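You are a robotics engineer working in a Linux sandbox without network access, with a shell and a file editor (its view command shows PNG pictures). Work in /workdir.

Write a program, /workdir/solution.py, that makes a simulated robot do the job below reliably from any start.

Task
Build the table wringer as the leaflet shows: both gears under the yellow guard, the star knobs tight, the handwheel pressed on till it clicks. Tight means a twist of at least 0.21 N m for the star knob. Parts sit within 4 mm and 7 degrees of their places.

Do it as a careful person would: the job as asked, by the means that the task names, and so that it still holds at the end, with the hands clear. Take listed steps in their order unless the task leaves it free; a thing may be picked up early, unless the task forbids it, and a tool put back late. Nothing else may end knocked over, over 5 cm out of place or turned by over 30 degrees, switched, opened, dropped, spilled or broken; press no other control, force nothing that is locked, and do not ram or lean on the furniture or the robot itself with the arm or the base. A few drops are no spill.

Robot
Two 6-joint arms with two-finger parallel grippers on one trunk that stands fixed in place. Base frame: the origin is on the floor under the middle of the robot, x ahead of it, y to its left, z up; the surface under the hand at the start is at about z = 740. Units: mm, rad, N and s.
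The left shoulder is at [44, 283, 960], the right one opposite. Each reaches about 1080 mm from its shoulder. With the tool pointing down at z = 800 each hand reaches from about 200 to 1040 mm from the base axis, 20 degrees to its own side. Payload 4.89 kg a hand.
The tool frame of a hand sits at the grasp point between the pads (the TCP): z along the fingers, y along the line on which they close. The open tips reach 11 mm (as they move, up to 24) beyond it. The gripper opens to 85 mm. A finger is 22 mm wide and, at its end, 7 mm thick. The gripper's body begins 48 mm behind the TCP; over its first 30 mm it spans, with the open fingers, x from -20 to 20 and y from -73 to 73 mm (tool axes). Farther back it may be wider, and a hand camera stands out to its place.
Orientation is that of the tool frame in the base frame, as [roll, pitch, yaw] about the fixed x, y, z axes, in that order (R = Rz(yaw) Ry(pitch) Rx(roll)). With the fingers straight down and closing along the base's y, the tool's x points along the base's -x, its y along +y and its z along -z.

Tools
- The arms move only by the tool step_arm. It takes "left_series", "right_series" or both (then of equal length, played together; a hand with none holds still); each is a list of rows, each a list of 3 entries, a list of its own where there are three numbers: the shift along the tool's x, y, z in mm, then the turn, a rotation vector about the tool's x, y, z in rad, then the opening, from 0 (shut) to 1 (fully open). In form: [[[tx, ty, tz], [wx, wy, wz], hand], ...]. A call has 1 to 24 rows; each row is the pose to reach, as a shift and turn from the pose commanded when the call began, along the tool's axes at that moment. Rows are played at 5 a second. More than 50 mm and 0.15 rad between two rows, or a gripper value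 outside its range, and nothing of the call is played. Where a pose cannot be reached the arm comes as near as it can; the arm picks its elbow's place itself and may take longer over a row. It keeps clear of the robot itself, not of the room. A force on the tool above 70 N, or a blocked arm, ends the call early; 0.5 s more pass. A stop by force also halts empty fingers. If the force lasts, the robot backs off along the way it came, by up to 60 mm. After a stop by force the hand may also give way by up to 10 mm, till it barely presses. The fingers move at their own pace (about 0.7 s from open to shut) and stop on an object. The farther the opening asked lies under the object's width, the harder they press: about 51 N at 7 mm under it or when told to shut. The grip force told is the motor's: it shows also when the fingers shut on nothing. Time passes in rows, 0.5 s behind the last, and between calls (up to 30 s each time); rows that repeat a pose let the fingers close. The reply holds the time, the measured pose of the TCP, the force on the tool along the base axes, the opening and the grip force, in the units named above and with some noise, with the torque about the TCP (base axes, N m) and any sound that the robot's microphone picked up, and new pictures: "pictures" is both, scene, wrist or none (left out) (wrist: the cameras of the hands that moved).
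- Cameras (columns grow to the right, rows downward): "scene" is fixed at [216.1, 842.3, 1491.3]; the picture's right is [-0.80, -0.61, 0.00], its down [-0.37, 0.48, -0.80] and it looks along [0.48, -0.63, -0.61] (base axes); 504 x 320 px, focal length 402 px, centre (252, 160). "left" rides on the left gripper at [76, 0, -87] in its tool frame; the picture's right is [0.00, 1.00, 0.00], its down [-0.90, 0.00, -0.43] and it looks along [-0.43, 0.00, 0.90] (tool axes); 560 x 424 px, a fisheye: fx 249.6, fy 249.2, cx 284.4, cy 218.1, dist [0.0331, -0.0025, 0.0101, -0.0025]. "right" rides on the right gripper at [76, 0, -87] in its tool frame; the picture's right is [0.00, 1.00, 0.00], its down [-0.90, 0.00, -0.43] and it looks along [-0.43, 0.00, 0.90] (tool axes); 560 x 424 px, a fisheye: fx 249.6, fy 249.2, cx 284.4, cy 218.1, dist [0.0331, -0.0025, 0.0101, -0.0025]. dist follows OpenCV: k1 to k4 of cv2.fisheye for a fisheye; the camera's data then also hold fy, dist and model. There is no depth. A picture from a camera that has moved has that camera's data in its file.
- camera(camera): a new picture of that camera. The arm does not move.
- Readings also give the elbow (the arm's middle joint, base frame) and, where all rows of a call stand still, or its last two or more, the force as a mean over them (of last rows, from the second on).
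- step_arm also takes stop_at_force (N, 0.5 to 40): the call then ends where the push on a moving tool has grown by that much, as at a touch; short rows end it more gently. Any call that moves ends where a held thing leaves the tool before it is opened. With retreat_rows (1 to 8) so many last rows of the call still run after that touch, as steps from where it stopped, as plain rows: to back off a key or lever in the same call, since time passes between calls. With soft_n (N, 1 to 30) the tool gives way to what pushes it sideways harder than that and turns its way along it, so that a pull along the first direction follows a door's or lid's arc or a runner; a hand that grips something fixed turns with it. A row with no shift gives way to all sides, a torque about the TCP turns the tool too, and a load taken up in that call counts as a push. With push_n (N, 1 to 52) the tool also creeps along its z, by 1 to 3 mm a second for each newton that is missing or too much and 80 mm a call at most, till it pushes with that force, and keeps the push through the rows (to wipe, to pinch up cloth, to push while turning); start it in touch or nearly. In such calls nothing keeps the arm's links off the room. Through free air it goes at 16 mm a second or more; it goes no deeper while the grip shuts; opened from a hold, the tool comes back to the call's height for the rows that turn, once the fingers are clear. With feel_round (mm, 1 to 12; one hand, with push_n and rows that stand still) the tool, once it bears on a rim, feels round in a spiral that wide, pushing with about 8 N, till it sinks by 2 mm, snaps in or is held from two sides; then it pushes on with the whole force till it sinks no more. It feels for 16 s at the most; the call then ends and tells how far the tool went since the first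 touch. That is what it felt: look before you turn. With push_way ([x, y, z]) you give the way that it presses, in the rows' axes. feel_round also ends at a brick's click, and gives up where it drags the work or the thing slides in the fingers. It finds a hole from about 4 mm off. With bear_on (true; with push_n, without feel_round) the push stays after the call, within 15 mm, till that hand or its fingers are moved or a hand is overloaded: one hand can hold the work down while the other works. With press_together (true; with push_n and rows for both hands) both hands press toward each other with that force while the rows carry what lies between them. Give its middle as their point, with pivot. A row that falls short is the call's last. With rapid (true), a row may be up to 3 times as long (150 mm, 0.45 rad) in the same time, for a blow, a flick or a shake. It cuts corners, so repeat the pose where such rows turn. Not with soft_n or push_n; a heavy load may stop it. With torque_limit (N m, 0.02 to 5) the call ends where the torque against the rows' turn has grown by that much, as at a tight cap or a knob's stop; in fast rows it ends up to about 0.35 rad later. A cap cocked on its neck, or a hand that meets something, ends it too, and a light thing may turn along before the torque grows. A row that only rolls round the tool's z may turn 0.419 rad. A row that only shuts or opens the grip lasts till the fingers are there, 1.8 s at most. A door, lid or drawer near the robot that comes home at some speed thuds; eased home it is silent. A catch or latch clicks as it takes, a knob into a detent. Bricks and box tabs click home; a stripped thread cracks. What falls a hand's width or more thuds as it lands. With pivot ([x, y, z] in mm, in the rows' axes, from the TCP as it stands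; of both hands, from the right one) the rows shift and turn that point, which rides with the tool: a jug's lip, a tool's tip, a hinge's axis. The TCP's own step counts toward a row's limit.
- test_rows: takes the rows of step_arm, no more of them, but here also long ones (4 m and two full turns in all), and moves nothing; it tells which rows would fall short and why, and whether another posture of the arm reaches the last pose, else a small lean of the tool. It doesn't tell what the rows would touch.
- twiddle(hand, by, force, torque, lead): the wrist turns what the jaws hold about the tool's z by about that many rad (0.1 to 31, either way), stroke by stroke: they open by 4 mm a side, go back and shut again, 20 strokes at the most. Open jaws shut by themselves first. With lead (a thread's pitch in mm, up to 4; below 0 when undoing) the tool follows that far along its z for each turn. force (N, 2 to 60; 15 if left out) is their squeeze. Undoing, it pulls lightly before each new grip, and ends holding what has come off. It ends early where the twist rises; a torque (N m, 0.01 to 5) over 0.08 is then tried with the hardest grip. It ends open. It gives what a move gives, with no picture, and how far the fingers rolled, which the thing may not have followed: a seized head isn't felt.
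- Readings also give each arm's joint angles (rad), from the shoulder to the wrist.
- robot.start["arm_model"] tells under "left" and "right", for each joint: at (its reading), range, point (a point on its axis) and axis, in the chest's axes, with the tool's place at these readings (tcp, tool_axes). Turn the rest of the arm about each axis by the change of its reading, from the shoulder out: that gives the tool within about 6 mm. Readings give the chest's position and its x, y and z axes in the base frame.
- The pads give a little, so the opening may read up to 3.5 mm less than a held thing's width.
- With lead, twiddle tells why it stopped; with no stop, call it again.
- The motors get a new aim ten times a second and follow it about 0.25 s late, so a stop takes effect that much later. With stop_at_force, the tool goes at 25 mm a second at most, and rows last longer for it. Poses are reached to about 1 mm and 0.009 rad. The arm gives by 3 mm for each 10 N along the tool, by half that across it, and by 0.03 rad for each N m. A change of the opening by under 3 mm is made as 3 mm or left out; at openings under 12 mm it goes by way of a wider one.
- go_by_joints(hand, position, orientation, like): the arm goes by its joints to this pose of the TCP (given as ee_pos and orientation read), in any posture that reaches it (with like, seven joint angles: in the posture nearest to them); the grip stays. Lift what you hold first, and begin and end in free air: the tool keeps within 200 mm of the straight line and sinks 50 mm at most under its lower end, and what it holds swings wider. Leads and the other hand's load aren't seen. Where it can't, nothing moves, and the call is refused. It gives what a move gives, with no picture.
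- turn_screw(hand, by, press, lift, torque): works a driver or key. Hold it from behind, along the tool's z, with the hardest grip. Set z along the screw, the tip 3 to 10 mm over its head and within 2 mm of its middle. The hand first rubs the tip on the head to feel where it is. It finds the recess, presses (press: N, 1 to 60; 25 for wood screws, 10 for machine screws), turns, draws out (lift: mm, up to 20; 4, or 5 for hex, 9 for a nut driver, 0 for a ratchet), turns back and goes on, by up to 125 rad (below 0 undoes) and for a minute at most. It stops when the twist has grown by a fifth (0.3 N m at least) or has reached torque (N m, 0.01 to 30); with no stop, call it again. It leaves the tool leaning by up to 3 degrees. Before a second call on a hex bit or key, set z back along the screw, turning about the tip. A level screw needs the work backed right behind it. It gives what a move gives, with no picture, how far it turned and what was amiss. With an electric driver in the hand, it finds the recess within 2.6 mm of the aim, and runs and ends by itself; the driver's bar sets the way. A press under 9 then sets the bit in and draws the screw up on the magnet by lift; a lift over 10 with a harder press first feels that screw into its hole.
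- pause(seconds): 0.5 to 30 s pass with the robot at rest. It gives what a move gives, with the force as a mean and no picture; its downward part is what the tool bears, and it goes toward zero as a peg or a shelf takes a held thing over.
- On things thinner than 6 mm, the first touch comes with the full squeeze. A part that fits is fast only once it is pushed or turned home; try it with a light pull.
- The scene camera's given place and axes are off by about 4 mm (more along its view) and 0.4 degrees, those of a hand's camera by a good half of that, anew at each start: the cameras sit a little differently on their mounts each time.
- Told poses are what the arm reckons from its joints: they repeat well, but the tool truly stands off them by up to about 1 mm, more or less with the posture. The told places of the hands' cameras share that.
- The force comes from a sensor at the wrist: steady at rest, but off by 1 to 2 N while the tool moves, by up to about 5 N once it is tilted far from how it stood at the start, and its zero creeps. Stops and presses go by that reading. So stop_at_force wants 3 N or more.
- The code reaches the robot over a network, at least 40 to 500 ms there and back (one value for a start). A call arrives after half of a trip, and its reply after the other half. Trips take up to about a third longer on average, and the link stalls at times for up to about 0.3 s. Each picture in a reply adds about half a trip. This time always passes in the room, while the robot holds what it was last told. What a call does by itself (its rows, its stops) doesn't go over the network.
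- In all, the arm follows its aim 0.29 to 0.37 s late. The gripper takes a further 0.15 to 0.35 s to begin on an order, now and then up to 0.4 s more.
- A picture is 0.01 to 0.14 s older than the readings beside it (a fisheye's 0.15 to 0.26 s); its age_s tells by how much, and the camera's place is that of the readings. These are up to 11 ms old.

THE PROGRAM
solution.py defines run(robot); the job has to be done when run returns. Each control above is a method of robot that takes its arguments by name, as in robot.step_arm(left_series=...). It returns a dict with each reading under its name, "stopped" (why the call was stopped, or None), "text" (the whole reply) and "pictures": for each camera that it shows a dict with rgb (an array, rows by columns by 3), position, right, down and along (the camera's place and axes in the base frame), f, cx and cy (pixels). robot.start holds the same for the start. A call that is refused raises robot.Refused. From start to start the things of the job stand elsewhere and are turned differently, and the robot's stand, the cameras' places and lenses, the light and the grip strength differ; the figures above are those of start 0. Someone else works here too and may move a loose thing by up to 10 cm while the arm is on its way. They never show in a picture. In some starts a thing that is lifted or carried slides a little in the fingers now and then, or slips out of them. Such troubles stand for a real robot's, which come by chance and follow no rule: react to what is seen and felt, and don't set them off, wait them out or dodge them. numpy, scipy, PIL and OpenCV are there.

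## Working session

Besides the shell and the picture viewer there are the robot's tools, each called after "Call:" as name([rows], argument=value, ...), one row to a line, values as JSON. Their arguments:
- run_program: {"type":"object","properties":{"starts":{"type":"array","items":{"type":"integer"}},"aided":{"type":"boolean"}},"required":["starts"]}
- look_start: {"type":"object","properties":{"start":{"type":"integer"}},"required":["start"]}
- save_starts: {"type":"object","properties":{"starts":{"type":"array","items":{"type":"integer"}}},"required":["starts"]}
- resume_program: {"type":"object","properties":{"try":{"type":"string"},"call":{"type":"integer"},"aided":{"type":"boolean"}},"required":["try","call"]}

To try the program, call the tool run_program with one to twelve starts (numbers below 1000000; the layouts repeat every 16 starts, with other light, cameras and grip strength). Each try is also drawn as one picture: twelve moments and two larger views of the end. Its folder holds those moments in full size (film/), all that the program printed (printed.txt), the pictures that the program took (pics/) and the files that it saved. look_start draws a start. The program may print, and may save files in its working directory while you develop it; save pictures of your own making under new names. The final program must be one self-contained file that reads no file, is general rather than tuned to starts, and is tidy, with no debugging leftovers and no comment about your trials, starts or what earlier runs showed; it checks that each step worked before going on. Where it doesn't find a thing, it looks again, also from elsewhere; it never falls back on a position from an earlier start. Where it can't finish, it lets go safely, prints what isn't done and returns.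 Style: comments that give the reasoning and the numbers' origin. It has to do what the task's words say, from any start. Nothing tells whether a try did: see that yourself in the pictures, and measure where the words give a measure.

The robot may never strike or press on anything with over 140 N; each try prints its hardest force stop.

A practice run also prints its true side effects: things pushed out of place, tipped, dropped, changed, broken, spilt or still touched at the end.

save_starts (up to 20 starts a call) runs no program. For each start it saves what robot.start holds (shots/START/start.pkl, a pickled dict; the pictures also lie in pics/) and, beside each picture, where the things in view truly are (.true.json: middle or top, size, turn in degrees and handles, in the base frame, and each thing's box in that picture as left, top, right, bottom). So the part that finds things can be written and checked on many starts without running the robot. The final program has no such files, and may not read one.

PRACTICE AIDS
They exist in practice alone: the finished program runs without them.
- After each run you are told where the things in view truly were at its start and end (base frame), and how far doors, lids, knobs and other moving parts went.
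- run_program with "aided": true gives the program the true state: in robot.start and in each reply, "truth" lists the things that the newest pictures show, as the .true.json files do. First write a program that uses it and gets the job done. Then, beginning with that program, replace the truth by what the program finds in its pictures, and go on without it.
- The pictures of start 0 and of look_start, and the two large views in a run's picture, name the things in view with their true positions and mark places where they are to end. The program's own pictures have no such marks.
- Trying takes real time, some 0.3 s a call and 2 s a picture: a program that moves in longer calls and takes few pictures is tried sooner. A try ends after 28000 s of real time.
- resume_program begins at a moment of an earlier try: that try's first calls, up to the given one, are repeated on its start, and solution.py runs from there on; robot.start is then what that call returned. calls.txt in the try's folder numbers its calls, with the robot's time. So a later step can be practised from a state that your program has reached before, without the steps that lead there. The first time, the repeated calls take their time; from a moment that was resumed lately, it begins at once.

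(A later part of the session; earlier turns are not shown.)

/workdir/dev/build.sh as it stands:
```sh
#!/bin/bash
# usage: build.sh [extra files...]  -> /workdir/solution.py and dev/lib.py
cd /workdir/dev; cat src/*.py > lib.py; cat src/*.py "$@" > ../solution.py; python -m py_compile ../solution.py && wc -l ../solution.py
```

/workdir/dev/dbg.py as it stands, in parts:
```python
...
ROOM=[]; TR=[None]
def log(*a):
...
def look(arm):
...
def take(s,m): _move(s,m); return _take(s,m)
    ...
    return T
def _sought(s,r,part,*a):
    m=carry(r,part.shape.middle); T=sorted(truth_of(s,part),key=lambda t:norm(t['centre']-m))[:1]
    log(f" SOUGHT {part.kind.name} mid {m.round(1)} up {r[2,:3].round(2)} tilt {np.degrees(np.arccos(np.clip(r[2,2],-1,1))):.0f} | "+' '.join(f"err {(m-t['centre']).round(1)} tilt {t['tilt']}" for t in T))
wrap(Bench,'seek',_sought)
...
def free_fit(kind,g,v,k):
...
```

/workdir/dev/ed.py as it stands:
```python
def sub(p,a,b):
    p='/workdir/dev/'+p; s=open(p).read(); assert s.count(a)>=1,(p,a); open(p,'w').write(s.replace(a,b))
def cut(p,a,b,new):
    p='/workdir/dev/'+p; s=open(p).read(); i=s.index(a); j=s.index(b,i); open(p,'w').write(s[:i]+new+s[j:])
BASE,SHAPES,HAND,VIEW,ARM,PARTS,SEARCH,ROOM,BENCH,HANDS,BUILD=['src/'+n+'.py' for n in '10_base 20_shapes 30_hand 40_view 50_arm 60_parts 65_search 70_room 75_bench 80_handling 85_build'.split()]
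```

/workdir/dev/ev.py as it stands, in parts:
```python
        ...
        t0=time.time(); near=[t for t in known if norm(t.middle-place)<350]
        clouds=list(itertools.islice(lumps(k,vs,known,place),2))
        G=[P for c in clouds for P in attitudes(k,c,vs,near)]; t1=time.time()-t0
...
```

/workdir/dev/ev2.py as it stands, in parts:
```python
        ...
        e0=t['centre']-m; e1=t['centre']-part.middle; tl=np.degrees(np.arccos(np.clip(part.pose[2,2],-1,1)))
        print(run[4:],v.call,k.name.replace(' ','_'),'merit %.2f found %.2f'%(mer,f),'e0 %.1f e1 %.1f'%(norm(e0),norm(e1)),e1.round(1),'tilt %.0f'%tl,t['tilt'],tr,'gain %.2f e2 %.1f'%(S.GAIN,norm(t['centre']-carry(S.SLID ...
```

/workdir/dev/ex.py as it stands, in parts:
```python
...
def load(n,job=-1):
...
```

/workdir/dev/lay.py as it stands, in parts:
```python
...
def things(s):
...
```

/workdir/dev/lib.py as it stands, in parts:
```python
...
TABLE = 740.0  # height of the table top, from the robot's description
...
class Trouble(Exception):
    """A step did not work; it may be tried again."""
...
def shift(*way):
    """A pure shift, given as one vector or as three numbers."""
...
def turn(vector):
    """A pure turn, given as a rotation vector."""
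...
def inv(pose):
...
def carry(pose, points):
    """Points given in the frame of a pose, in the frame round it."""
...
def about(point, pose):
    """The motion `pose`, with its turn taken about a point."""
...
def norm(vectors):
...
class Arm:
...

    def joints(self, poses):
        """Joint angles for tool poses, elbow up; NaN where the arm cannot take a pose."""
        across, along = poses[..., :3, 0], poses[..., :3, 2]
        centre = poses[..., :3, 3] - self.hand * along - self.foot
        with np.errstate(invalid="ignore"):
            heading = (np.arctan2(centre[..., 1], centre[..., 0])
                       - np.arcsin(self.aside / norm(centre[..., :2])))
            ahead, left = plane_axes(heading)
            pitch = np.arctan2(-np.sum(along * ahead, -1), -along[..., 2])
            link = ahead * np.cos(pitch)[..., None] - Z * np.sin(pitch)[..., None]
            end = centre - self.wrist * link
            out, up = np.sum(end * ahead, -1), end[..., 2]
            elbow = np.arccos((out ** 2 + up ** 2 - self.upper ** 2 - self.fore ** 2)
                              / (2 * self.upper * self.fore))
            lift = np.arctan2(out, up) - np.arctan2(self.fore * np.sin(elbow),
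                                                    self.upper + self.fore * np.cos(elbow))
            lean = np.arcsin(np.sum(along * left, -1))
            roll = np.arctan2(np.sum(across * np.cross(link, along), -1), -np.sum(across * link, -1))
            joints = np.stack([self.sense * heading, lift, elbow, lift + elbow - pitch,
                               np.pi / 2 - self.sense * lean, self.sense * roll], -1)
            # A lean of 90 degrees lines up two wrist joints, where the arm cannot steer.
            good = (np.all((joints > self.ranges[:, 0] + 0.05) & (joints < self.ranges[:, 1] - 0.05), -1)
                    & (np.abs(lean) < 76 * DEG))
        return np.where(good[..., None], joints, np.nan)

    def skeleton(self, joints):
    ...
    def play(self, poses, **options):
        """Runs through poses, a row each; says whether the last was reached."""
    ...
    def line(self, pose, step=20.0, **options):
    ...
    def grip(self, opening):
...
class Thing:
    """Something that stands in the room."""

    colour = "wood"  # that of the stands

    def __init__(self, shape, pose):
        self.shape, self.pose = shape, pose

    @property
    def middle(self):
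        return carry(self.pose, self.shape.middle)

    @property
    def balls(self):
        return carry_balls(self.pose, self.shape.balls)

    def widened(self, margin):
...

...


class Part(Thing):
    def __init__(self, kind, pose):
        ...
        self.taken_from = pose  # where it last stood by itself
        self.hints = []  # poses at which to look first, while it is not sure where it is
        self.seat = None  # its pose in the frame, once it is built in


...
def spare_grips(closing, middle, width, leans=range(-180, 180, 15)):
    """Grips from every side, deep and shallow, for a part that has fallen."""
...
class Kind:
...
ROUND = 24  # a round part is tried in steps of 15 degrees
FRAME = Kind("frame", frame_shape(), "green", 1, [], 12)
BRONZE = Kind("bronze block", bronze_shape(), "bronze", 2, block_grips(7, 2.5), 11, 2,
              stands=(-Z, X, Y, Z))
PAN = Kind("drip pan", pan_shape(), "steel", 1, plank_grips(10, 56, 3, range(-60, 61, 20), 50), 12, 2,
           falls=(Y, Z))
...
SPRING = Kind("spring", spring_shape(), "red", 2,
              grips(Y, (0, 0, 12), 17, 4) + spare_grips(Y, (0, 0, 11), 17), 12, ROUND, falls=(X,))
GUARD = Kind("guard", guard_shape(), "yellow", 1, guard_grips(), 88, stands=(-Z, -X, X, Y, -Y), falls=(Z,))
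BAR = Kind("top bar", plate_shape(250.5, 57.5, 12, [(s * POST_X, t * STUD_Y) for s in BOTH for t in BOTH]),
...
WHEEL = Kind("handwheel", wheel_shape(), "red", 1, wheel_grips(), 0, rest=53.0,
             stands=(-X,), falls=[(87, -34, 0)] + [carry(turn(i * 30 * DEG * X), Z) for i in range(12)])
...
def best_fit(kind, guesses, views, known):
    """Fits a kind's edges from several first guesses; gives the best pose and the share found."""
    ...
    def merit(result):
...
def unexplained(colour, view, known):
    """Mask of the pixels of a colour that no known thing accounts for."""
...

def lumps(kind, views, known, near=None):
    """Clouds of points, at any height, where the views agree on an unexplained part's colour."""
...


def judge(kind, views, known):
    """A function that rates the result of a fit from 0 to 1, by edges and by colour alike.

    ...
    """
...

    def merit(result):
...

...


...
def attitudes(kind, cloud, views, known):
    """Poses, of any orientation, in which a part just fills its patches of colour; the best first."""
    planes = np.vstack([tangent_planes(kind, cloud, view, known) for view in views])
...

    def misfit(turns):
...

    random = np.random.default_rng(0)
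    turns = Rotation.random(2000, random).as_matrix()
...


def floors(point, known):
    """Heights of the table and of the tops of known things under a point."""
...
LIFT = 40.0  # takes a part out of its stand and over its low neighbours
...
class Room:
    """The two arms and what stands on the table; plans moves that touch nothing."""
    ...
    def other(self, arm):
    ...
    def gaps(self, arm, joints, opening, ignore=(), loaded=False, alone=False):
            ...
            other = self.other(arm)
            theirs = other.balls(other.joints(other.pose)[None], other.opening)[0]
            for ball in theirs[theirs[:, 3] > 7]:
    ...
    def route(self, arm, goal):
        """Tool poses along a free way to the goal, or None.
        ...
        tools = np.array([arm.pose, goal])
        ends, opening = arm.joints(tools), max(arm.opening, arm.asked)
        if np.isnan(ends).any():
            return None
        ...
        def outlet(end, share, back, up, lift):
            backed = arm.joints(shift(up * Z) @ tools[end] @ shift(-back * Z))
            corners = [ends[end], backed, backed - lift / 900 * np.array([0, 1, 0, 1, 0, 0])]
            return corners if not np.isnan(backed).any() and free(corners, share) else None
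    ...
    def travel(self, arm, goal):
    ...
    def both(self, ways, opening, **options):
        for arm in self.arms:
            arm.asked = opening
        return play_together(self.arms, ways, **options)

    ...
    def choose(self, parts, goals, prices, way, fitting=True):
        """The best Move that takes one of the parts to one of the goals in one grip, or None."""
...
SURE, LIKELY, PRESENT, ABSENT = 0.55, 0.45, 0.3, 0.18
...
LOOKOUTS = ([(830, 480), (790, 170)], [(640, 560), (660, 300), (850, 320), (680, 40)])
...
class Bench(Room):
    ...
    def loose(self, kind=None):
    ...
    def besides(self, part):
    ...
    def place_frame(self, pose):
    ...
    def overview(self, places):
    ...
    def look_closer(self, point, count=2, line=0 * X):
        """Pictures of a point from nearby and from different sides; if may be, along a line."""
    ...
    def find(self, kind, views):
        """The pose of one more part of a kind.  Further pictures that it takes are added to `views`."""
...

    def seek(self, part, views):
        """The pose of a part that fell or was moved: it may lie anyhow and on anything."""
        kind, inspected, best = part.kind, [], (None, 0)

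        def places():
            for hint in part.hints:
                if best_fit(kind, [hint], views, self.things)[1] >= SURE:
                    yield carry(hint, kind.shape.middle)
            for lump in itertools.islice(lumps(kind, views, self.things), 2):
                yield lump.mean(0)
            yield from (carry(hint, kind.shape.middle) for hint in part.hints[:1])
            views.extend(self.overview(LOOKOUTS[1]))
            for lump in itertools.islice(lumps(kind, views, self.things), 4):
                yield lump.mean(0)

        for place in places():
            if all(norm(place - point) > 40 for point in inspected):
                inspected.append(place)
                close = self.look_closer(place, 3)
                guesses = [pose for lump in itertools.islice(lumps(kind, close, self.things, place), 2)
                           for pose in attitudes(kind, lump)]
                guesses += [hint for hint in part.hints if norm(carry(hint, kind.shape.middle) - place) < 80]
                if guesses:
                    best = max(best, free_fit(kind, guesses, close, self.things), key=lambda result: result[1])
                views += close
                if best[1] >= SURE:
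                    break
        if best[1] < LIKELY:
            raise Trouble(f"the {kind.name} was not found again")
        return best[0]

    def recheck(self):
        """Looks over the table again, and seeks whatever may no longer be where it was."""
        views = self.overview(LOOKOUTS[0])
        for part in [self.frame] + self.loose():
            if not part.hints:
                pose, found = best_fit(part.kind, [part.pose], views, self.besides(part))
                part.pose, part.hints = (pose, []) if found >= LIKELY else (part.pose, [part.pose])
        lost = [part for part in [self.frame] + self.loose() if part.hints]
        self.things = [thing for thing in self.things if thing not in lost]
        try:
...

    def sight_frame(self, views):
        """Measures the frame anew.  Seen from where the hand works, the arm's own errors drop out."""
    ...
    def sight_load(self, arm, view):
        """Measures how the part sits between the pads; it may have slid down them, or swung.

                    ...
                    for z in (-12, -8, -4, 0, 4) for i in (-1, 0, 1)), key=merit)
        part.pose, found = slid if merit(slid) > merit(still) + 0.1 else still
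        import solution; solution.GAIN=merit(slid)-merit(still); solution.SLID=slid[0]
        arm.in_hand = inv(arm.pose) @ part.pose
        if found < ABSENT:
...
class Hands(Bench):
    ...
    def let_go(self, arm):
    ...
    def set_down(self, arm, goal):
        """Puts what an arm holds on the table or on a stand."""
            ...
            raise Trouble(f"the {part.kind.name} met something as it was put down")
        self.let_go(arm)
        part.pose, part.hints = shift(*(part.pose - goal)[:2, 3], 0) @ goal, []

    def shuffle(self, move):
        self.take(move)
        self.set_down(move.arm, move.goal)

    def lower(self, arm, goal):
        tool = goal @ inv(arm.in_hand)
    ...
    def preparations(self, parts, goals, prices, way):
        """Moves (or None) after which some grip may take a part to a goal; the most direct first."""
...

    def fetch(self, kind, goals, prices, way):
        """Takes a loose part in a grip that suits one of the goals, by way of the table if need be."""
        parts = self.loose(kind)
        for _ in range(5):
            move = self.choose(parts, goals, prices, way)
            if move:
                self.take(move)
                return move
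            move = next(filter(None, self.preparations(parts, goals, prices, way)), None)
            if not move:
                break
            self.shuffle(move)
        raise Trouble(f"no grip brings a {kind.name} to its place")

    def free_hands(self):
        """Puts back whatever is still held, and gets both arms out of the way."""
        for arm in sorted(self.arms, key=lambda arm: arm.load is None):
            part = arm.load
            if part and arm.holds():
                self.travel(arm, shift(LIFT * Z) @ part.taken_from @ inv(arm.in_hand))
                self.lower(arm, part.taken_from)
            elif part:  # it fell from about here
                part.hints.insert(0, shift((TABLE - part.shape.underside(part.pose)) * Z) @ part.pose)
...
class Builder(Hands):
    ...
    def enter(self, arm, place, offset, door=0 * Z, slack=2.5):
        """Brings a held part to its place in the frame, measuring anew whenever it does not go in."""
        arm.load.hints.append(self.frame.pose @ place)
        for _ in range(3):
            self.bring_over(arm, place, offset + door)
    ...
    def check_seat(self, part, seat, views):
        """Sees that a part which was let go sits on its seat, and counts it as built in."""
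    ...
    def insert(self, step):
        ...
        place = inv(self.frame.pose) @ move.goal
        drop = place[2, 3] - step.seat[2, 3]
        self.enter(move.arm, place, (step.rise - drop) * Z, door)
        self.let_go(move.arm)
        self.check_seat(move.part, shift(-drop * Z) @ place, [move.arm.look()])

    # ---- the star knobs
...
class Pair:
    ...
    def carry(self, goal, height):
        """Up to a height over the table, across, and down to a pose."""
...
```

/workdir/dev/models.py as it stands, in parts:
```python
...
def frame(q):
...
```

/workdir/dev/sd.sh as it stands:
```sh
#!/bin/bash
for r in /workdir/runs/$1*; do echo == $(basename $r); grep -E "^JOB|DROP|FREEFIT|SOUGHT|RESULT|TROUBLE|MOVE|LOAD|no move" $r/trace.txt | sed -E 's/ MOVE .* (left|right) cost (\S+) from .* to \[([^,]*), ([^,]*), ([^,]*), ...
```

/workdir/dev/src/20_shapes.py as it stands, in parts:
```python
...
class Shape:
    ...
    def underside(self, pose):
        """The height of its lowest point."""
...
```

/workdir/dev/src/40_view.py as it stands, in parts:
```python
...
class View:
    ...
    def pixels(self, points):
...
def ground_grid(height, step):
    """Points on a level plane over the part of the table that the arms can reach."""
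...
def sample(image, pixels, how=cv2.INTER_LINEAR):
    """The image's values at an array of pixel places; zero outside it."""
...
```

```bash
cd /workdir/dev; cat > e.py <<'E'
from ed import *
sub(BENCH,'''merit(still) + 0.1 else still
        import solution; solution.GAIN=merit(slid)-merit(still); solution.SLID=slid[0]
''','''merit(still) + 0.15 else still
''')
sub('ev2.py',",'gain %.2f e2 %.1f'%(S.GAIN,norm(t['centre']-carry(S.SLID,k.shape.middle)))","")
sub(BENCH,"it may have slid down them, or swung.","it may have slid down them.")
cut(BENCH,'    def seek(self, part, views):','    def sight_frame','''    def seek(self, part, views):
        """Finds a part again that fell or was moved: it may lie anyhow and on anything."""
        kind, known = part.kind, [thing for thing in self.things if not thing.hints]
        hinted = [carry(hint, kind.shape.middle) for hint in part.hints]
        inspected, best = [], (None, 0)

        def places():
            for hint, place in zip(part.hints, hinted):
                if best_fit(kind, [hint], views, known)[1] >= SURE:
                    yield place
            yield from (lump.mean(0) for lump in lumps(kind, views, known, hinted)[:2])
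            yield from hinted
            views.extend(self.overview(LOOKOUTS[1]))
            yield from (lump.mean(0) for lump in lumps(kind, views, known, hinted)[:6])

        for place in places():
            if any(norm(place - point) < 40 for point in inspected):
                continue
            inspected.append(place)
            close = self.look_closer(place, 3)
            views += close
            near = [thing for thing in known if norm(thing.middle - place) < 400]
            guesses = [hint for hint, point in zip(part.hints, hinted) if norm(point - place) < 60]
            for lump in lumps(kind, close, known, [place])[:2]:
                if norm(lump.mean(0) - place) < 100 + kind.shape.size.max() / 2:
                    guesses += attitudes(kind, lump, close, near)
            if guesses and len(close) > 1:
                best = max(best, free_fit(kind, guesses, close, near), key=lambda result: result[1])
            if best[1] >= SURE:
                break
        if best[1] < LIKELY:
            raise Trouble(f"the {kind.name} was not found again")
        part.pose, part.hints = best[0], []

    def recheck(self):
        """Looks over the table again, and seeks whatever may no longer be where it was."""
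        views = self.overview(LOOKOUTS[0])
        pose, found = best_fit(FRAME, [self.frame.pose], views, self.besides(self.frame))
        if found < PRESENT:
            self.things.remove(self.frame)
            try:
                pose = self.find(FRAME, views)
            finally:
                self.things.append(self.frame)
        self.place_frame(pose)
        lost = [part for part in self.loose() if part.hints]
        for part in self.loose():
            if not part.hints and best_fit(part.kind, [part.pose], views, self.besides(part))[1] < LIKELY:
                part.hints = [part.pose]
                lost.insert(0, part)  # it is probably only hidden, and could be taken for another
        for part in lost:
            try:
                self.seek(part, views)
            except Trouble as trouble:  # the next steps may not need it yet
                print("Trouble:", trouble)

''')
cut(SEARCH,'def lumps(','def judge','''def lumps(kind, views, known, places):
    """Clouds of points where the views agree on an unexplained part's colour; near some places first."""
    grid = np.array([ground_grid(TABLE + height, 5.0) for height in range(4, 190, 7)])
    votes = np.zeros((*grid.shape[:3], 2), np.float32)
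    for view in views:
        mask = np.dstack([unexplained(kind.colour, view, known), view.clear])
        votes += [sample(mask, pixels) for pixels in view.pixels(grid)]
    score = ndimage.uniform_filter(votes[..., 0] / (votes[..., 1] + 1), (1, 3, 3))
    score *= 1 - (grid[..., 2] - TABLE) / 1000  # of the points on one sight line, the lowest is likeliest
    nearby = 1 / (1 + np.min([norm(grid - place) for place in places], 0) / 150)
    clouds = []
    while score.max() > 0.25 and len(clouds) < 8:
        peak = np.unravel_index((score * (score > 0.25) * nearby).argmax(), score.shape)
        labels = ndimage.label(ndimage.maximum_filter(score, (1, 5, 5)) > 0.8 * score[peak])[0]
        own = labels == labels[peak]
        clouds.append(grid[own & (score > 0.8 * score[own].max())])
        score[own | (norm(grid[..., :2] - clouds[-1].mean(0)[:2]) < 40)] = 0
    return clouds


''')
sub(PARTS,'''    colour = "wood"  # that of the stands
''','''    colour = "wood"  # that of the stands
    hints = ()  # poses at which to look first, while it is not sure where it is
''')
sub(PARTS,'''        self.hints = []  # poses at which to look first, while it is not sure where it is
''','')
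sub(PARTS,'''spare_grips(Y, (0, 0, 11), 17), 12, ROUND, falls=(X,))
''','''spare_grips(Y, (0, 0, 11), 17), 12, ROUND, stands=(-Z, X),
              falls=(Z,))
SPRING.copies = np.vstack([SPRING.copies, SPRING.copies @ about(SPRING.shape.middle, turn(np.pi * X))])
''')
sub(PARTS,'''stands=(-Z, X, Y, Z))
PAN''','''stands=(-Z, X, Y, Z))
PAN''')
sub(BUILD,'''        drop = place[2, 3] - step.seat[2, 3]
        self.enter(move.arm, place, (step.rise - drop) * Z, door)
        self.let_go(move.arm)
        self.check_seat(move.part, shift(-drop * Z) @ place, [move.arm.look()])
''','''        drop = carry(place - step.seat, step.kind.shape.middle)[2]
        seat = shift(-drop * Z) @ place
        move.part.hints.append(self.frame.pose @ seat)
        self.enter(move.arm, place, (step.rise - drop) * Z, door)
        self.let_go(move.arm)
        self.check_seat(move.part, seat, [move.arm.look()])
''')
sub(BUILD,'''        arm.load.hints.append(self.frame.pose @ place)
''','')
sub(BUILD,'''        for arm in self.arms:
            arm.clicks = 0
''','''        move.part.hints.append(move.goal)
        for arm in self.arms:
            arm.clicks = 0
''')
# lenient joints for the pose in which an arm stands
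sub(ARM,'''    def joints(self, poses):
        """Joint angles for tool poses, elbow up; NaN where the arm cannot take a pose."""''','''    def joints(self, poses, checked=True):
        """Joint angles for tool poses, elbow up; if `checked`, NaN where the arm cannot take a pose."""''')
sub(ARM,'''            elbow = np.arccos((out ** 2 + up ** 2 - self.upper ** 2 - self.fore ** 2)
                              / (2 * self.upper * self.fore))
''','''            bend = (out ** 2 + up ** 2 - self.upper ** 2 - self.fore ** 2) / (2 * self.upper * self.fore)
            elbow = np.arccos(bend if checked else np.clip(bend, -1, 1))
''')
sub(ARM,'''        return np.where(good[..., None], joints, np.nan)
''','''        return np.where(good[..., None], joints, np.nan) if checked else joints
''')
sub(ROOM,"other.joints(other.pose)[None]","other.joints(other.pose[None], checked=False)")
sub(ROOM,'''        ends, opening = arm.joints(tools), max(arm.opening, arm.asked)
''','''        ends = np.array([arm.joints(arm.pose, checked=False), arm.joints(goal)])
        opening = max(arm.opening, arm.asked)
''')
sub(ROOM,'''            backed = arm.joints(shift(up * Z) @ tools[end] @ shift(-back * Z))
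''','''            backed = arm.joints(shift(up * Z) @ tools[end] @ shift(-back * Z)) if back or up else ends[end]
''')
cut(HANDS,'    def fetch(','XXXX' if False else '    def free_hands','''    def fetch(self, kind, goals, prices, way):
        """Takes a loose part in a grip that suits one of the goals, by way of the table if need be."""
        parts = [part for part in self.loose(kind) if not part.hints] or self.loose(kind)
        for _ in range(5):
            move = self.choose(parts, goals, prices, way)
            if move:
                self.take(move)
                return move
            move = next(filter(None, self.preparations(parts, goals, prices, way)), None)
            if not move:
                break
            self.shuffle(move)
        for part in parts:  # perhaps it does not lie as it seemed to
            part.hints = [part.pose]
        raise Trouble(f"no grip brings a {kind.name} to its place")

''')
sub(HANDS,'''        self.take(move)
        self.set_down(move.arm, move.goal)

''','''        """Moves a part on the table.  One that was turned over may have toppled, so it is looked at."""
        turned_over = move.part.pose[2, :3] @ move.goal[2, :3] < 0.98
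        self.take(move)
        self.set_down(move.arm, move.goal)
        if turned_over:
            move.part.hints = [move.part.pose]
            self.seek(move.part, [])

''')
sub(HANDS,'''                self.travel(arm, shift(LIFT * Z) @ part.taken_from @ inv(arm.in_hand))
                self.lower(arm, part.taken_from)
''','''                over = shift(LIFT * Z) @ part.taken_from @ inv(arm.in_hand)
                if self.route(arm, over) is not None:
                    self.travel(arm, over)
                    self.lower(arm, part.taken_from)
                else:  # down onto whatever is under it
                    arm.line(shift((TABLE - 4 - part.shape.underside(part.pose)) * Z) @ arm.pose, 10, stop_at_force=5)
                part.hints.insert(0, part.pose)
''')
sub(HANDS,'''                self.let_go(arm)
                part.pose = part.taken_from
''','''                self.let_go(arm)
                part.pose = part.hints[0]
''')
sub('dbg.py',"def _sought(s,r,part,*a):\n","def _sought(s,r,part,*a):\n    r=part.pose\n")
sub('ev.py',"list(itertools.islice(lumps(k,vs,known,place),2))","[c for c in lumps(k,vs,known,[place])[:2] if norm(c.mean(0)-place)<100+k.shape.size.max()/2]")
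E
python e.py; ./build.sh dbg.py; (OMP_NUM_THREADS=1 python ev.py 031_start42 032_start56 032_start34 032_start53 > /tmp/e1.txt 2>&1 &  OMP_NUM_THREADS=1 python ev.py 031_start43  > /tmp/e2.txt 2>&1; wait); cat /tmp/e1.txt /tmp/e2.txt | grep -v "merit 0.[0-3].*FALSE"
```

```text
2429 ../solution.py
start42 bronze block [67, 69, 71] old 0.79 merit 0.81 found 0.77 [752. 513. 750.] tilt 0 | [-1.1  0.1 -0. ] 0 8 2s 3s
start42 star knob [73, 75, 79] old 0.74 merit 0.66 found 0.74 [646. 292. 749.] tilt 0 | [-0.7  0.   0.3] 0 4 2s 4s
start42 bronze block [116, 118, 120] old 0.79 merit 0.81 found 0.79 [772. 512. 750.] tilt 0 | [-0.2  0.  -0. ] 0 10 1s 3s
start42 spring [209, 211, 214] old 0.82 merit 0.83 found 0.82 [762. 200. 750.] tilt 0 | [-0.6  0.4 -0.2] 0 1 1s 2s
start42 star knob [252, 254, 257] old 0.77 merit 0.70 found 0.68 [765. 174. 749.] tilt 180 | FALSE 2 2s 3s
start42 guard [295, 297, 301] old 0.81 merit 0.80 found 0.73 [830. 263. 762.] tilt 103 | [ 0.7 -0.  -0.5] 103 23 2s 6s
start42 bronze block [341, 344, 346] old 0.81 merit 0.82 found 0.81 [775.  96. 750.] tilt 0 | [-0.1  0.1 -0. ] 0 20 2s 7s
start42 spring [438, 440, 443] old 0.76 merit 0.48 found 0.45 [723.  97. 750.] tilt 0 | [ 1.1 -0.7  0.8] 90 2 1s 2s
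start42 star knob [488, 491, 494] old 0.77 merit 0.64 found 0.66 [751. 100. 749.] tilt 180 | [-0.3 -0.2  0.4] 180 6 2s 5s
start56 bronze block [87, 89, 91] old 0.71 merit 0.76 found 0.67 [827. 505. 750.] tilt 0 | [-0.8 -0.2 -0. ] 0 8 1s 3s
start56 bronze block [140, 142, 144] old 0.55 merit 0.84 found 0.83 [717. 489. 751.] tilt 124 | [0.1 0.2 0.2] 123 5 1s 3s
start34 bronze block [102, 104, 107] old 0.69 merit 0.76 found 0.69 [840. 219. 750.] tilt 0 | [-0.3 -0.4 -0. ] 0 5 1s 5s
start34 spring [227, 229, 232] old 0.77 merit 0.80 found 0.76 [693. 181. 748.] tilt 90 | [-0.2  0.1 -0.8] 90 1 1s 2s
start53 spring [249, 251, 254] old 0.86 merit 0.86 found 0.82 [960. 455. 750.] tilt 180 | [ 0.3 -0.7 -0.2] 0 1 1s 2s
032_start53 black block [256, 258, 262] none
start53 black block [272, 274, 278] old 0.30 merit 0.73 found 0.73 [ 722. -511.  754.] tilt 0 | [0.4 0.2 0.3] 0 16 2s 4s
start53 black block [306, 308, 310] old 0.74 merit 0.73 found 0.74 [ 723. -510.  754.] tilt 0 | [1.1 0.8 0.2] 0 6 2s 3s
start53 spring [391, 393] old 0.69 merit 0.81 found 0.75 [1032.  270.  748.] tilt 90 | [ 0.  -0.5 -0.8] 90 3 1s 2s
start43 bronze block [67, 69, 72] old 0.69 merit 0.75 found 0.62 [812. 166. 750.] tilt 180 | [ 0.  -0.1 -0. ] 180 9 1s 5s
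start43 black block [155, 157, 161] old 0.53 merit 0.61 found 0.53 [ 757. -413.  758.] tilt 90 | [ 0.  -0.9 -0.3] 90 8 1s 4s
start43 black block [191, 193, 195] old 0.18 merit -0.01 found 0.05 [ 830. -679.  754.] tilt 0 | FALSE 16 2s 4s
start43 spring [248, 250, 254] old 0.80 merit 0.82 found 0.74 [864. 230. 764.] tilt 0 | [-0.1 -0.4 -0.2] 0 1 1s 2s
start43 star knob [305, 307, 309] old 0.65 merit 0.57 found 0.58 [801. 470. 749.] tilt 0 | [-1.2  1.1  0.3] 0 5 2s 3s
start43 guard [346, 349, 352] old 0.37 merit 0.74 found 0.67 [699.  61. 779.] tilt 82 | [-1.1 -0.1 -0.2] 82 26 2s 8s
start43 guard [354, 357, 360] old 0.32 merit 0.68 found 0.66 [700.  61. 779.] tilt 83 | [-0.5  0.1 -0.3] 82 19 2s 7s
start43 guard [362, 364, 367] old 0.43 merit 0.82 found 0.80 [700.  61. 779.] tilt 82 | [-0.2  0.2 -0.5] 82 8 2s 6s
start43 guard [392, 395, 398] old 0.41 merit 0.33 found 0.33 [695.  53. 794.] tilt 110 | [-5.  -8.2 14.6] 82 34 2s 8s
start43 guard [411, 414, 417] old 0.34 merit 0.75 found 0.68 [699.  62. 779.] tilt 81 | [-0.9  1.   0.1] 82 29 2s 8s
start43 guard [419, 421, 424] old 0.40 merit 0.80 found 0.78 [700.  61. 780.] tilt 82 | [-0.4  0.5  0.9] 82 16 1s 6s
start43 guard [427, 429, 432] old 0.36 merit 0.78 found 0.74 [700.  61. 779.] tilt 82 | [-0.1  0.1 -0.1] 82 13 2s 6s
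start43 guard [453, 455, 458] old 0.34 merit 0.80 found 0.81 [699.  61. 779.] tilt 82 | [-0.5 -0.2  0.3] 82 16 1s 6s
start43 guard [476, 479, 482] old 0.41 merit 0.71 found 0.63 [699.  61. 778.] tilt 82 | [-1.1 -0.  -1. ] 82 32 1s 8s
start43 guard [484, 487, 490] old 0.44 merit 0.77 found 0.71 [699.  61. 779.] tilt 82 | [-1.1  0.1  0.5] 82 34 2s 9s
start43 guard [492, 494, 497] old 0.28 merit 0.76 found 0.72 [699.  61. 779.] tilt 82 | [-0.6  0.1 -0.2] 82 11 2s 6s
start43 bronze block [566, 568, 570] old 0.54 merit 0.76 found 0.71 [742. 529. 762.] tilt 0 | [-1.3 -0.5 -0. ] 0 7 1s 4s
start43 bronze block [590, 592, 594] old 0.70 merit 0.74 found 0.68 [742. 530. 762.] tilt 0 | [-0.7 -0.3 -0. ] 0 8 1s 4s
start43 bronze block [639, 641, 643] old 0.79 merit 0.81 found 0.79 [646. 588. 752.] tilt 90 | [-0.7 -0.7 -0. ] 90 7 1s 3s
start43 black block [692, 694, 697] old 0.57 merit 0.69 found 0.57 [ 791. -127.  753.] tilt 58 | [-0.4  0.2 -0.5] 57 7 2s 5s
start43 black block [736, 738, 741] old 0.25 merit 0.63 found 0.56 [858. -76. 758.] tilt 73 | [ 0.3 -0.1 -0.5] 75 7 2s 5s
start43 spring [806, 808, 810] old 0.75 merit 0.79 found 0.75 [ 828. -122.  750.] tilt 0 | [-0.3 -0.7 -0.2] 180 1 1s 2s
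start43 spring [837, 839, 841] old 0.93 merit 0.84 found 0.84 [ 868. -160.  750.] tilt 180 | [-0.1 -0.1 -0.2] 180 1 1s 2s
start43 star knob [879, 881, 883] old 0.78 merit 0.72 found 0.78 [740. 311. 749.] tilt 0 | FALSE 4 1s 4s
start43 spring [886, 888, 890] old 0.75 merit 0.76 found 0.72 [ 871. -151.  750.] tilt 0 | FALSE 2 1s 3s
```

```bash
cd /workdir/dev; cat > e.py <<'E'
from ed import *
cut(SEARCH,'    random = np.random.default_rng(0)','def floors','''    random, turns = np.random.default_rng(0), np.zeros((0, 3, 3))
    tries = Rotation.random(2000, random).as_matrix()
    for rotation in tries[misfit(tries)[0].argsort()[:600]]:  # the 24 best that differ by over 30 degrees
        if len(turns) < 24 and np.all(np.einsum("nij,cij->nc", turns, rotation @ kind.copies[:, :3, :3]) < 2.73):
            turns = np.vstack([turns, [rotation]])
    for spread in 0.15, 0.08, 0.04, 0.02:
        if spread * kind.shape.size.max() > 3.5:  # the fit of the edges does the rest
            tries = Rotation.from_rotvec(random.normal(0, spread, (60, 3))).as_matrix()[:, None] @ turns
            turns = tries[misfit(tries)[0].argmin(0), np.arange(len(turns))]
    poses = np.array([shift(cloud.mean(0) + way) for way in misfit(turns)[1]])
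    poses[:, :3, :3] = turns
    return list(poses @ shift(-kind.shape.middle))


''')
sub(SEARCH,"just fills its patches of colour; the best first.","just fills its patches of colour.")
E
python e.py; ./build.sh dbg.py; (OMP_NUM_THREADS=1 python ev.py 031_start42 032_start56 032_start34 032_start53 > /tmp/e1.txt 2>&1 &  OMP_NUM_THREADS=1 python ev.py 031_start43  > /tmp/e2.txt 2>&1; wait); cat /tmp/e1.txt /tmp/e2.txt | grep -v "merit 0.[0-3].*FALSE" | cut -c1-150
```

```text
2427 ../solution.py
start42 bronze block [67, 69, 71] old 0.79 merit 0.81 found 0.77 [752. 513. 750.] tilt 0 | [-1.1  0.1 -0. ] 0 24 2s 4s
start42 star knob [73, 75, 79] old 0.74 merit 0.66 found 0.74 [646. 292. 749.] tilt 0 | [-0.7 -0.   0.3] 0 13 2s 4s
start42 bronze block [109, 111, 114] old 0.42 merit 0.42 found 0.42 [1095.  -66.  752.] tilt 150 | FALSE 48 1s 7s
start42 bronze block [116, 118, 120] old 0.79 merit 0.81 found 0.78 [772. 512. 750.] tilt 0 | [-0.2  0.1 -0. ] 0 24 1s 5s
start42 spring [209, 211, 214] old 0.82 merit 0.82 found 0.82 [762. 200. 750.] tilt 0 | [-0.6  0.4 -0.2] 0 8 1s 4s
start42 star knob [252, 254, 257] old 0.77 merit 0.70 found 0.68 [765. 174. 749.] tilt 180 | FALSE 14 1s 5s
start42 guard [295, 297, 301] old 0.81 merit 0.80 found 0.73 [830. 263. 762.] tilt 103 | [ 0.7 -0.  -0.4] 103 48 2s 9s
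start42 bronze block [341, 344, 346] old 0.81 merit 0.82 found 0.82 [775.  96. 750.] tilt 0 | [-0.1  0.1 -0. ] 0 48 1s 10s
start42 spring [438, 440, 443] old 0.76 merit 0.70 found 0.71 [722.  99. 748.] tilt 90 | [ 0.2  0.6 -0.8] 90 7 1s 3s
start42 star knob [488, 491, 494] old 0.77 merit 0.65 found 0.66 [751. 100. 749.] tilt 180 | [-0.2 -0.2  0.4] 180 28 2s 7s
start56 bronze block [87, 89, 91] old 0.71 merit 0.76 found 0.67 [827. 505. 750.] tilt 0 | [-0.8 -0.2 -0. ] 0 24 1s 4s
start56 bronze block [140, 142, 144] old 0.55 merit 0.84 found 0.82 [717. 489. 751.] tilt 124 | [ 0.2  0.2 -0. ] 123 24 1s 5s
start56 bronze block [147, 149] old 0.35 merit 0.41 found 0.34 [1109. -237.  757.] tilt 38 | FALSE 48 1s 5s
start34 bronze block [102, 104, 107] old 0.69 merit 0.76 found 0.69 [840. 219. 750.] tilt 0 | [-0.2 -0.4 -0. ] 0 24 1s 7s
start34 spring [227, 229, 232] old 0.77 merit 0.79 found 0.75 [692. 181. 749.] tilt 87 | [-0.6 -0.  -0.5] 90 6 1s 4s
start53 spring [249, 251, 254] old 0.86 merit 0.86 found 0.82 [960. 455. 750.] tilt 0 | [ 0.3 -0.7 -0.2] 0 8 1s 2s
032_start53 black block [256, 258, 262] none
start53 black block [272, 274, 278] old 0.30 merit 0.73 found 0.73 [ 722. -511.  754.] tilt 0 | [0.4 0.2 0.3] 0 48 2s 6s
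start53 black block [306, 308, 310] old 0.74 merit 0.74 found 0.74 [ 723. -510.  754.] tilt 0 | [1.1 0.8 0.2] 0 24 2s 4s
start53 spring [391, 393] old 0.69 merit 0.81 found 0.75 [1032.  270.  748.] tilt 90 | [ 0.  -0.5 -0.8] 90 14 1s 3s
start43 bronze block [67, 69, 72] old 0.69 merit 0.75 found 0.63 [812. 166. 750.] tilt 180 | [-0.  -0.1 -0. ] 180 24 1s 6s
start43 black block [155, 157, 161] old 0.53 merit 0.61 found 0.54 [ 757. -413.  758.] tilt 90 | [ 0.  -0.9 -0.3] 90 24 1s 5s
start43 black block [191, 193, 195] old 0.18 merit -0.00 found 0.04 [ 831. -677.  758.] tilt 56 | FALSE 48 2s 5s
start43 spring [248, 250, 254] old 0.80 merit 0.82 found 0.74 [864. 230. 764.] tilt 0 | [-0.1 -0.3 -0.2] 0 6 1s 3s
start43 star knob [305, 307, 309] old 0.65 merit 0.57 found 0.58 [801. 470. 749.] tilt 0 | [-1.2  1.1  0.3] 0 15 1s 4s
start43 guard [346, 349, 352] old 0.37 merit 0.74 found 0.66 [699.  61. 779.] tilt 82 | [-1.1 -0.1 -0.2] 82 48 1s 10s
start43 guard [354, 357, 360] old 0.32 merit 0.68 found 0.66 [700.  61. 779.] tilt 83 | [-0.5  0.1 -0.3] 82 48 1s 10s
start43 guard [362, 364, 367] old 0.43 merit 0.82 found 0.81 [700.  61. 779.] tilt 82 | [-0.2  0.2 -0.5] 82 48 2s 10s
start43 guard [392, 395, 398] old 0.41 merit 0.38 found 0.33 [698.  54. 792.] tilt 78 | [-1.9 -6.9 12.7] 82 48 2s 10s
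start43 guard [411, 414, 417] old 0.34 merit 0.75 found 0.68 [699.  62. 779.] tilt 81 | [-0.9  0.9  0.1] 82 48 2s 10s
start43 guard [419, 421, 424] old 0.40 merit 0.80 found 0.79 [700.  61. 780.] tilt 82 | [-0.4  0.5  0.9] 82 48 2s 10s
start43 guard [427, 429, 432] old 0.36 merit 0.77 found 0.72 [700.  61. 779.] tilt 82 | [-0.1  0.1 -0.1] 82 48 2s 10s
start43 guard [453, 455, 458] old 0.34 merit 0.80 found 0.80 [699.  61. 779.] tilt 82 | [-0.5 -0.2  0.3] 82 48 1s 10s
start43 guard [476, 479, 482] old 0.41 merit 0.71 found 0.63 [699.  61. 778.] tilt 82 | [-1.1 -0.  -1. ] 82 48 2s 10s
start43 guard [484, 487, 490] old 0.44 merit 0.77 found 0.71 [699.  61. 779.] tilt 82 | [-1.1  0.1  0.5] 82 48 2s 10s
start43 guard [492, 494, 497] old 0.28 merit 0.76 found 0.72 [699.  61. 779.] tilt 82 | [-0.6  0.1 -0.2] 82 48 1s 9s
start43 bronze block [559, 561, 564] old 0.38 merit 0.42 found 0.30 [1093. -109.  757.] tilt 125 | FALSE 48 2s 7s
start43 bronze block [566, 568, 570] old 0.54 merit 0.76 found 0.72 [742. 529. 762.] tilt 0 | [-1.3 -0.5 -0. ] 0 24 1s 5s
start43 bronze block [590, 592, 594] old 0.70 merit 0.74 found 0.68 [742. 530. 762.] tilt 0 | [-0.7 -0.3 -0. ] 0 24 1s 5s
start43 bronze block [639, 641, 643] old 0.79 merit 0.81 found 0.79 [646. 588. 752.] tilt 90 | [-0.7 -0.7 -0. ] 90 24 1s 4s
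start43 black block [692, 694, 697] old 0.57 merit 0.69 found 0.57 [ 791. -127.  753.] tilt 58 | [-0.3  0.2 -0.5] 57 24 1s 7s
start43 black block [736, 738, 741] old 0.25 merit 0.64 found 0.56 [858. -76. 758.] tilt 75 | [-0.   0.1 -0.8] 75 24 1s 7s
start43 spring [806, 808, 810] old 0.75 merit 0.79 found 0.76 [ 828. -122.  750.] tilt 0 | [-0.3 -0.7 -0.2] 180 8 1s 4s
start43 spring [837, 839, 841] old 0.93 merit 0.85 found 0.84 [ 868. -160.  750.] tilt 180 | [-0.1 -0.1 -0.2] 180 8 1s 4s
start43 star knob [879, 881, 883] old 0.78 merit 0.73 found 0.78 [740. 311. 749.] tilt 0 | FALSE 15 1s 5s
start43 spring [886, 888, 890] old 0.75 merit 0.76 found 0.72 [ 871. -151.  750.] tilt 0 | FALSE 8 1s 4s
```

```bash
cd /workdir/dev; cat > x4.py <<'E'

# slip test: let a carried part fall somewhere on its way
CHANCE=0.45; DROPPED=set(); RNG=[]
_travel=Room.travel
def travel(s,arm,goal):
    if not RNG: RNG.append(np.random.default_rng(int(abs(arm.pose[0,3]*1000))+arm.robot.n))
    if arm.load and sys._getframe(1).f_code.co_name in('bring_over','set_down') and s.done not in DROPPED:
        way=s.route(arm,goal)
        if way is not None and len(way)>3:
            DROPPED.add(s.done)
            if RNG[0].random()<(CHANCE+.25 if arm.load.kind.long or arm.load.kind is WHEEL else CHANCE):
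                arm.play(way[:RNG[0].integers(1,len(way))])
                part=arm.load; log(' DROP',part.kind.name,'at',part.middle.round()); arm.load=None; w=arm.asked; arm.grip(arm.opening+4); arm.grip(w); arm.load=part
                raise Trouble('dropped on purpose')
    _travel(s,arm,goal)
Room.travel=travel
E
sed -i 's/^for r in \(.*\)grep -E "^JOB|DROP/for r in \1grep -E "^JOB|DROP/' sd.sh; ./build.sh dbg.py x4.py
```

```text
2443 ../solution.py
```

Call:
run_program(starts=[44,45,46,47], aided=true)

```text
start 44: the program crashed; ended at 1794 s after 667 calls; force stops 0; side effects: tw block2 on the floor; picture: runs/033_start44/film.png
truly, at the start (base frame, mm): wringer frame middle [889.0, -110.0, 827.0], turned -83.0 degrees; drip pan middle [917.0, 264.0, 748.0], turned 3.0 degrees; bronze bearing block middle [823.0, 107.0, 750.0], turned 35.0 degrees; black pressure block middle [676.0, -475.0, 754.0], turned 50.0 degrees; red spring middle [769.0, 199.0, 750.0], turned -76.0 degrees; bronze bearing block middle [835.0, 344.0, 750.0], turned 152.0 degrees; black pressure block middle [667.0, -207.0, 754.0], turned 62.0 degrees; red spring middle [762.0, 245.0, 750.0], turned 62.0 degrees; cream roller middle [735.0, 21.0, 766.0], turned 3.0 degrees; blue roller middle [670.0, 31.0, 766.0], turned 3.0 degrees; feed board middle [904.0, -363.0, 756.0], turned 24.0 degrees; feed board middle [941.0, -446.0, 756.0], turned 24.0 degrees; yellow gear guard middle [1079.0, 155.0, 784.0], turned -42.0 degrees; top bar middle [829.0, 472.0, 746.0], turned -161.0 degrees; star knob middle [650.0, 234.0, 749.0], turned 179.0 degrees; star knob middle [653.0, 349.0, 749.0], turned -50.0 degrees
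truly, at the end (base frame, mm): wringer frame middle [858.0, 15.0, 827.0], turned -83.0 degrees; drip pan middle [860.0, 0.0, 762.0], turned 97.0 degrees; bronze bearing block middle [846.0, 115.0, 786.0], turned 97.0 degrees; black pressure block middle [846.0, 114.0, 865.0], turned 97.0 degrees; red spring middle [769.0, 199.0, 750.0], turned -76.0 degrees; bronze bearing block middle [874.0, -114.0, 786.0], turned 96.0 degrees; cream roller middle [860.0, -3.0, 804.0], turned 7.0 degrees; blue roller middle [858.0, 12.0, 840.0], turned 7.0 degrees; feed board middle [904.0, -363.0, 756.0], turned 24.0 degrees; feed board middle [941.0, -446.0, 756.0], turned 24.0 degrees; yellow gear guard middle [1079.0, 155.0, 784.0], turned -42.0 degrees; top bar middle [829.0, 472.0, 746.0], turned -161.0 degrees; red handwheel middle [710.0, -344.0, 793.0], turned -172.0 degrees; board rest middle [923.0, -405.0, 746.0], turned -66.0 degrees; wheel stand middle [706.0, -332.0, 752.0], turned -82.0 degrees
attempt
    self.recheck()
    ~~~~~~~~~~~~^^
  File "solution.py", line 1567, in recheck
    self.seek(part, views)
    ~~~~~~~~~^^^^^^^^^^^^^
  File "solution.py", line 2366, in w
    r=f(s,*a,**k); after(s,r,*a); return r
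  File "solution.py", line 1538, in seek
    for lump in lumps(kind, close, known, [place])[:2]:
                ~~~~~^^^^^^^^^^^^^^^^^^^^^^^^^^^^^
  File "solution.py", line 1017, in lumps
    mask = np.dstack([unexplained(kind.colour, view, known), view.clear])
                      ~~~~~~~~~~~^^^^^^^^^^^^^^^^^^^^^^^^^^
  File "solution.py", line 1002, in unexplained
    mask = view.coloured(colour)
  File "solution.py", line 456, in coloured
    return np.all((self.tones >= low) & (self.tones <= high), 2)
                   ^^^^^^^^^^
    val = self.func(instance)
  File "solution.py", line 439, in tones
    bare = miss <= np.percentile(miss, share)
                   ~~~~~~~~~~~~~^^^^^^^^^^^^^
    return _quantile_unchecked(
        a, q, axis, out, overwrite_input, method, keepdims, weights)
    return _ureduce(a,
                    func=_quantile_ureduce_func,
    ...<5 lines>...
                    overwrite_input=overwrite_input,
                    method=method)
    r = func(a, **kwargs)
    result = _quantile(arr,
                       quantiles=q,
    ...<2 lines>...
                       out=out,
                       weights=wgt)
    slices_having_nans = np.isnan(arr[-1, ...])
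                                  ~~~^^^^^^^^^
IndexError: index -1 is out of bounds for axis 0 with size 0

start 45: the program ran to its end; ended at 1455 s after 530 calls; force stops 0; side effects: none; picture: runs/033_start45/film.png
truly, at the start (base frame, mm): wringer frame middle [851.0, -24.0, 827.0], turned -87.0 degrees; drip pan middle [938.0, 333.0, 748.0], turned -14.0 degrees; bronze bearing block middle [829.0, 245.0, 750.0], turned 141.0 degrees; black pressure block middle [784.0, -543.0, 754.0], turned -157.0 degrees; red spring middle [687.0, 231.0, 750.0], turned -79.0 degrees; bronze bearing block middle [1015.0, -16.0, 750.0], turned -122.0 degrees; black pressure block middle [723.0, -444.0, 754.0], turned 1.0 degrees; red spring middle [619.0, 224.0, 750.0], turned -4.0 degrees; cream roller middle [695.0, -7.0, 766.0], turned -1.0 degrees; blue roller middle [632.0, 7.0, 766.0], turned -1.0 degrees; feed board middle [937.0, -295.0, 756.0], turned 3.0 degrees; feed board middle [941.0, -385.0, 756.0], turned 3.0 degrees; yellow gear guard middle [972.0, 160.0, 784.0], turned -6.0 degrees; top bar middle [828.0, 489.0, 746.0], turned -161.0 degrees; star knob middle [769.0, 209.0, 749.0], turned 135.0 degrees; star knob middle [641.0, 531.0, 749.0], turned 71.0 degrees
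truly, at the end (base frame, mm): wringer frame middle [823.0, 17.0, 827.0], turned -91.0 degrees; drip pan middle [758.0, 98.0, 797.0], turned -49.0 degrees; bronze bearing block middle [825.0, 116.0, 786.0], turned 88.0 degrees; black pressure block middle [784.0, -543.0, 754.0], turned -157.0 degrees; red spring middle [687.0, 231.0, 750.0], turned -79.0 degrees; bronze bearing block middle [821.0, -113.0, 786.0], turned -91.0 degrees; black pressure block middle [723.0, -444.0, 754.0], turned 1.0 degrees; red spring middle [619.0, 224.0, 750.0], turned -4.0 degrees; cream roller middle [697.0, -8.0, 766.0], turned 180.0 degrees; blue roller middle [631.0, 7.0, 766.0], turned -1.0 degrees; feed board middle [937.0, -295.0, 756.0], turned 3.0 degrees; feed board middle [941.0, -385.0, 756.0], turned 3.0 degrees; yellow gear guard middle [972.0, 160.0, 784.0], turned -6.0 degrees; top bar middle [828.0, 489.0, 746.0], turned -161.0 degrees; star knob middle [751.0, 303.0, 749.0], turned -165.0 degrees; star knob middle [641.0, 531.0, 749.0], turned 71.0 degrees
Trouble: dropped on purpose
Trouble: the drip pan was not found again
Trouble: no grip brings a drip pan to its place
Trouble: the drip pan was not found again
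Trouble: no grip brings a drip pan to its place
Trouble: the drip pan was not found again
Trouble: no grip brings a drip pan to its place
Trouble: the drip pan is not where it was
Trouble: the drip pan was not found again
Trouble: the drip pan is not where it was
Not done: drip pan call 529
jobs done 4 of 19

start 46: the program ran to its end; ended at 2320 s after 960 calls; force stops 0; side effects: none; picture: runs/033_start46/film.png
truly, at the start (base frame, mm): wringer frame middle [868.0, -65.0, 827.0], turned 98.0 degrees; drip pan middle [841.0, 529.0, 748.0], turned -11.0 degrees; bronze bearing block middle [901.0, 293.0, 750.0], turned 32.0 degrees; black pressure block middle [669.0, -490.0, 754.0], turned -62.0 degrees; red spring middle [662.0, 228.0, 750.0], turned 61.0 degrees; bronze bearing block middle [804.0, 166.0, 750.0], turned 148.0 degrees; black pressure block middle [654.0, -382.0, 754.0], turned -110.0 degrees; red spring middle [625.0, 351.0, 750.0], turned 174.0 degrees; cream roller middle [716.0, 0.0, 766.0], turned -4.0 degrees; blue roller middle [653.0, 17.0, 766.0], turned -4.0 degrees; feed board middle [896.0, -308.0, 756.0], turned 21.0 degrees; feed board middle [928.0, -392.0, 756.0], turned 21.0 degrees; yellow gear guard middle [887.0, 214.0, 784.0], turned 41.0 degrees; top bar middle [838.0, 420.0, 746.0], turned -1.0 degrees; star knob middle [817.0, 251.0, 749.0], turned 174.0 degrees; star knob middle [707.0, 231.0, 749.0], turned -94.0 degrees
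truly, at the end (base frame, mm): wringer frame middle [841.0, -40.0, 827.0], turned 91.0 degrees; drip pan middle [840.0, -24.0, 762.0], turned 91.0 degrees; bronze bearing block middle [843.0, -141.0, 786.0], turned 91.0 degrees; black pressure block middle [842.0, -141.0, 863.0], turned -89.0 degrees; black pressure block middle [839.0, 90.0, 864.0], turned 91.0 degrees; red spring middle [841.0, -140.0, 878.0], turned 129.0 degrees; cream roller middle [841.0, -24.0, 804.0], turned 1.0 degrees; blue roller middle [840.0, -36.0, 840.0], turned 1.0 degrees; feed board middle [777.0, -26.0, 818.0], turned 91.0 degrees; feed board middle [903.0, -24.0, 818.0], turned 91.0 degrees; yellow gear guard middle [843.0, -167.0, 822.0], turned 91.0 degrees; top bar middle [840.0, -25.0, 896.0], turned -89.0 degrees; star knob middle [860.0, 90.0, 911.0], turned -171.0 degrees; star knob middle [821.0, -140.0, 911.0], turned -76.0 degrees; red handwheel middle [818.0, 143.0, 789.0], turned 84.0 degrees; wheel stand middle [679.0, -281.0, 752.0], turned -75.0 degrees
Trouble: dropped on purpose
Trouble: the fingers missed the black block
Trouble: dropped on purpose
Trouble: dropped on purpose
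Trouble: dropped on purpose
Trouble: the handwheel was not found again
Trouble: the handwheel is not where it was
Trouble: the handwheel was not found again
Trouble: the handwheel is not where it was
Trouble: the handwheel was not found again
Trouble: the handwheel is not where it was
Trouble: the handwheel was not found again
Trouble: the handwheel is not where it was
Trouble: the handwheel was not found again
Trouble: the handwheel is not where it was
Not done: handwheel call 959
jobs done 17 of 19

start 47: the program ran to its end; ended at 1616 s after 534 calls; force stops 0; side effects: none; picture: runs/033_start47/film.png
truly, at the start (base frame, mm): wringer frame middle [848.0, 12.0, 827.0], turned -91.0 degrees; drip pan middle [862.0, 337.0, 748.0], turned -4.0 degrees; bronze bearing block middle [670.0, 187.0, 750.0], turned 116.0 degrees; black pressure block middle [664.0, -191.0, 754.0], turned 68.0 degrees; red spring middle [886.0, 199.0, 750.0], turned 64.0 degrees; bronze bearing block middle [993.0, 1.0, 750.0], turned 99.0 degrees; black pressure block middle [655.0, -298.0, 754.0], turned 90.0 degrees; red spring middle [767.0, 239.0, 750.0], turned 3.0 degrees; cream roller middle [721.0, -3.0, 766.0], turned 0.0 degrees; blue roller middle [657.0, 11.0, 766.0], turned 0.0 degrees; feed board middle [908.0, -341.0, 756.0], turned -21.0 degrees; feed board middle [875.0, -425.0, 756.0], turned -21.0 degrees; yellow gear guard middle [1008.0, 185.0, 784.0], turned 160.0 degrees; top bar middle [943.0, 421.0, 746.0], turned 2.0 degrees; star knob middle [775.0, 427.0, 749.0], turned -10.0 degrees; star knob middle [670.0, 361.0, 749.0], turned 160.0 degrees
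truly, at the end (base frame, mm): wringer frame middle [848.0, 12.0, 827.0], turned -91.0 degrees; drip pan middle [750.0, 88.0, 782.0], turned 74.0 degrees; bronze bearing block middle [846.0, -117.0, 786.0], turned -92.0 degrees; black pressure block middle [664.0, -191.0, 754.0], turned 68.0 degrees; red spring middle [886.0, 199.0, 750.0], turned 64.0 degrees; bronze bearing block middle [849.0, 113.0, 786.0], turned -91.0 degrees; black pressure block middle [655.0, -298.0, 754.0], turned 90.0 degrees; red spring middle [808.0, 289.0, 750.0], turned 2.0 degrees; cream roller middle [721.0, -3.0, 766.0], turned 0.0 degrees; blue roller middle [657.0, 11.0, 766.0], turned 0.0 degrees; feed board middle [908.0, -341.0, 756.0], turned -21.0 degrees; feed board middle [875.0, -425.0, 756.0], turned -21.0 degrees; yellow gear guard middle [1008.0, 185.0, 784.0], turned 160.0 degrees; top bar middle [943.0, 421.0, 746.0], turned 2.0 degrees; star knob middle [775.0, 427.0, 749.0], turned -10.0 degrees; star knob middle [670.0, 361.0, 749.0], turned 160.0 degrees
Trouble: dropped on purpose
Trouble: dropped on purpose
Trouble: the drip pan was not found again
Trouble: no grip brings a drip pan to its place
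Trouble: the drip pan was not found again
Trouble: no grip brings a drip pan to its place
Trouble: the drip pan was not found again
Trouble: no grip brings a drip pan to its place
Trouble: the drip pan was not found again
Trouble: no grip brings a drip pan to its place
Trouble: the drip pan was not found again
Trouble: no grip brings a drip pan to its place
Not done: drip pan call 532
jobs done 4 of 19
```

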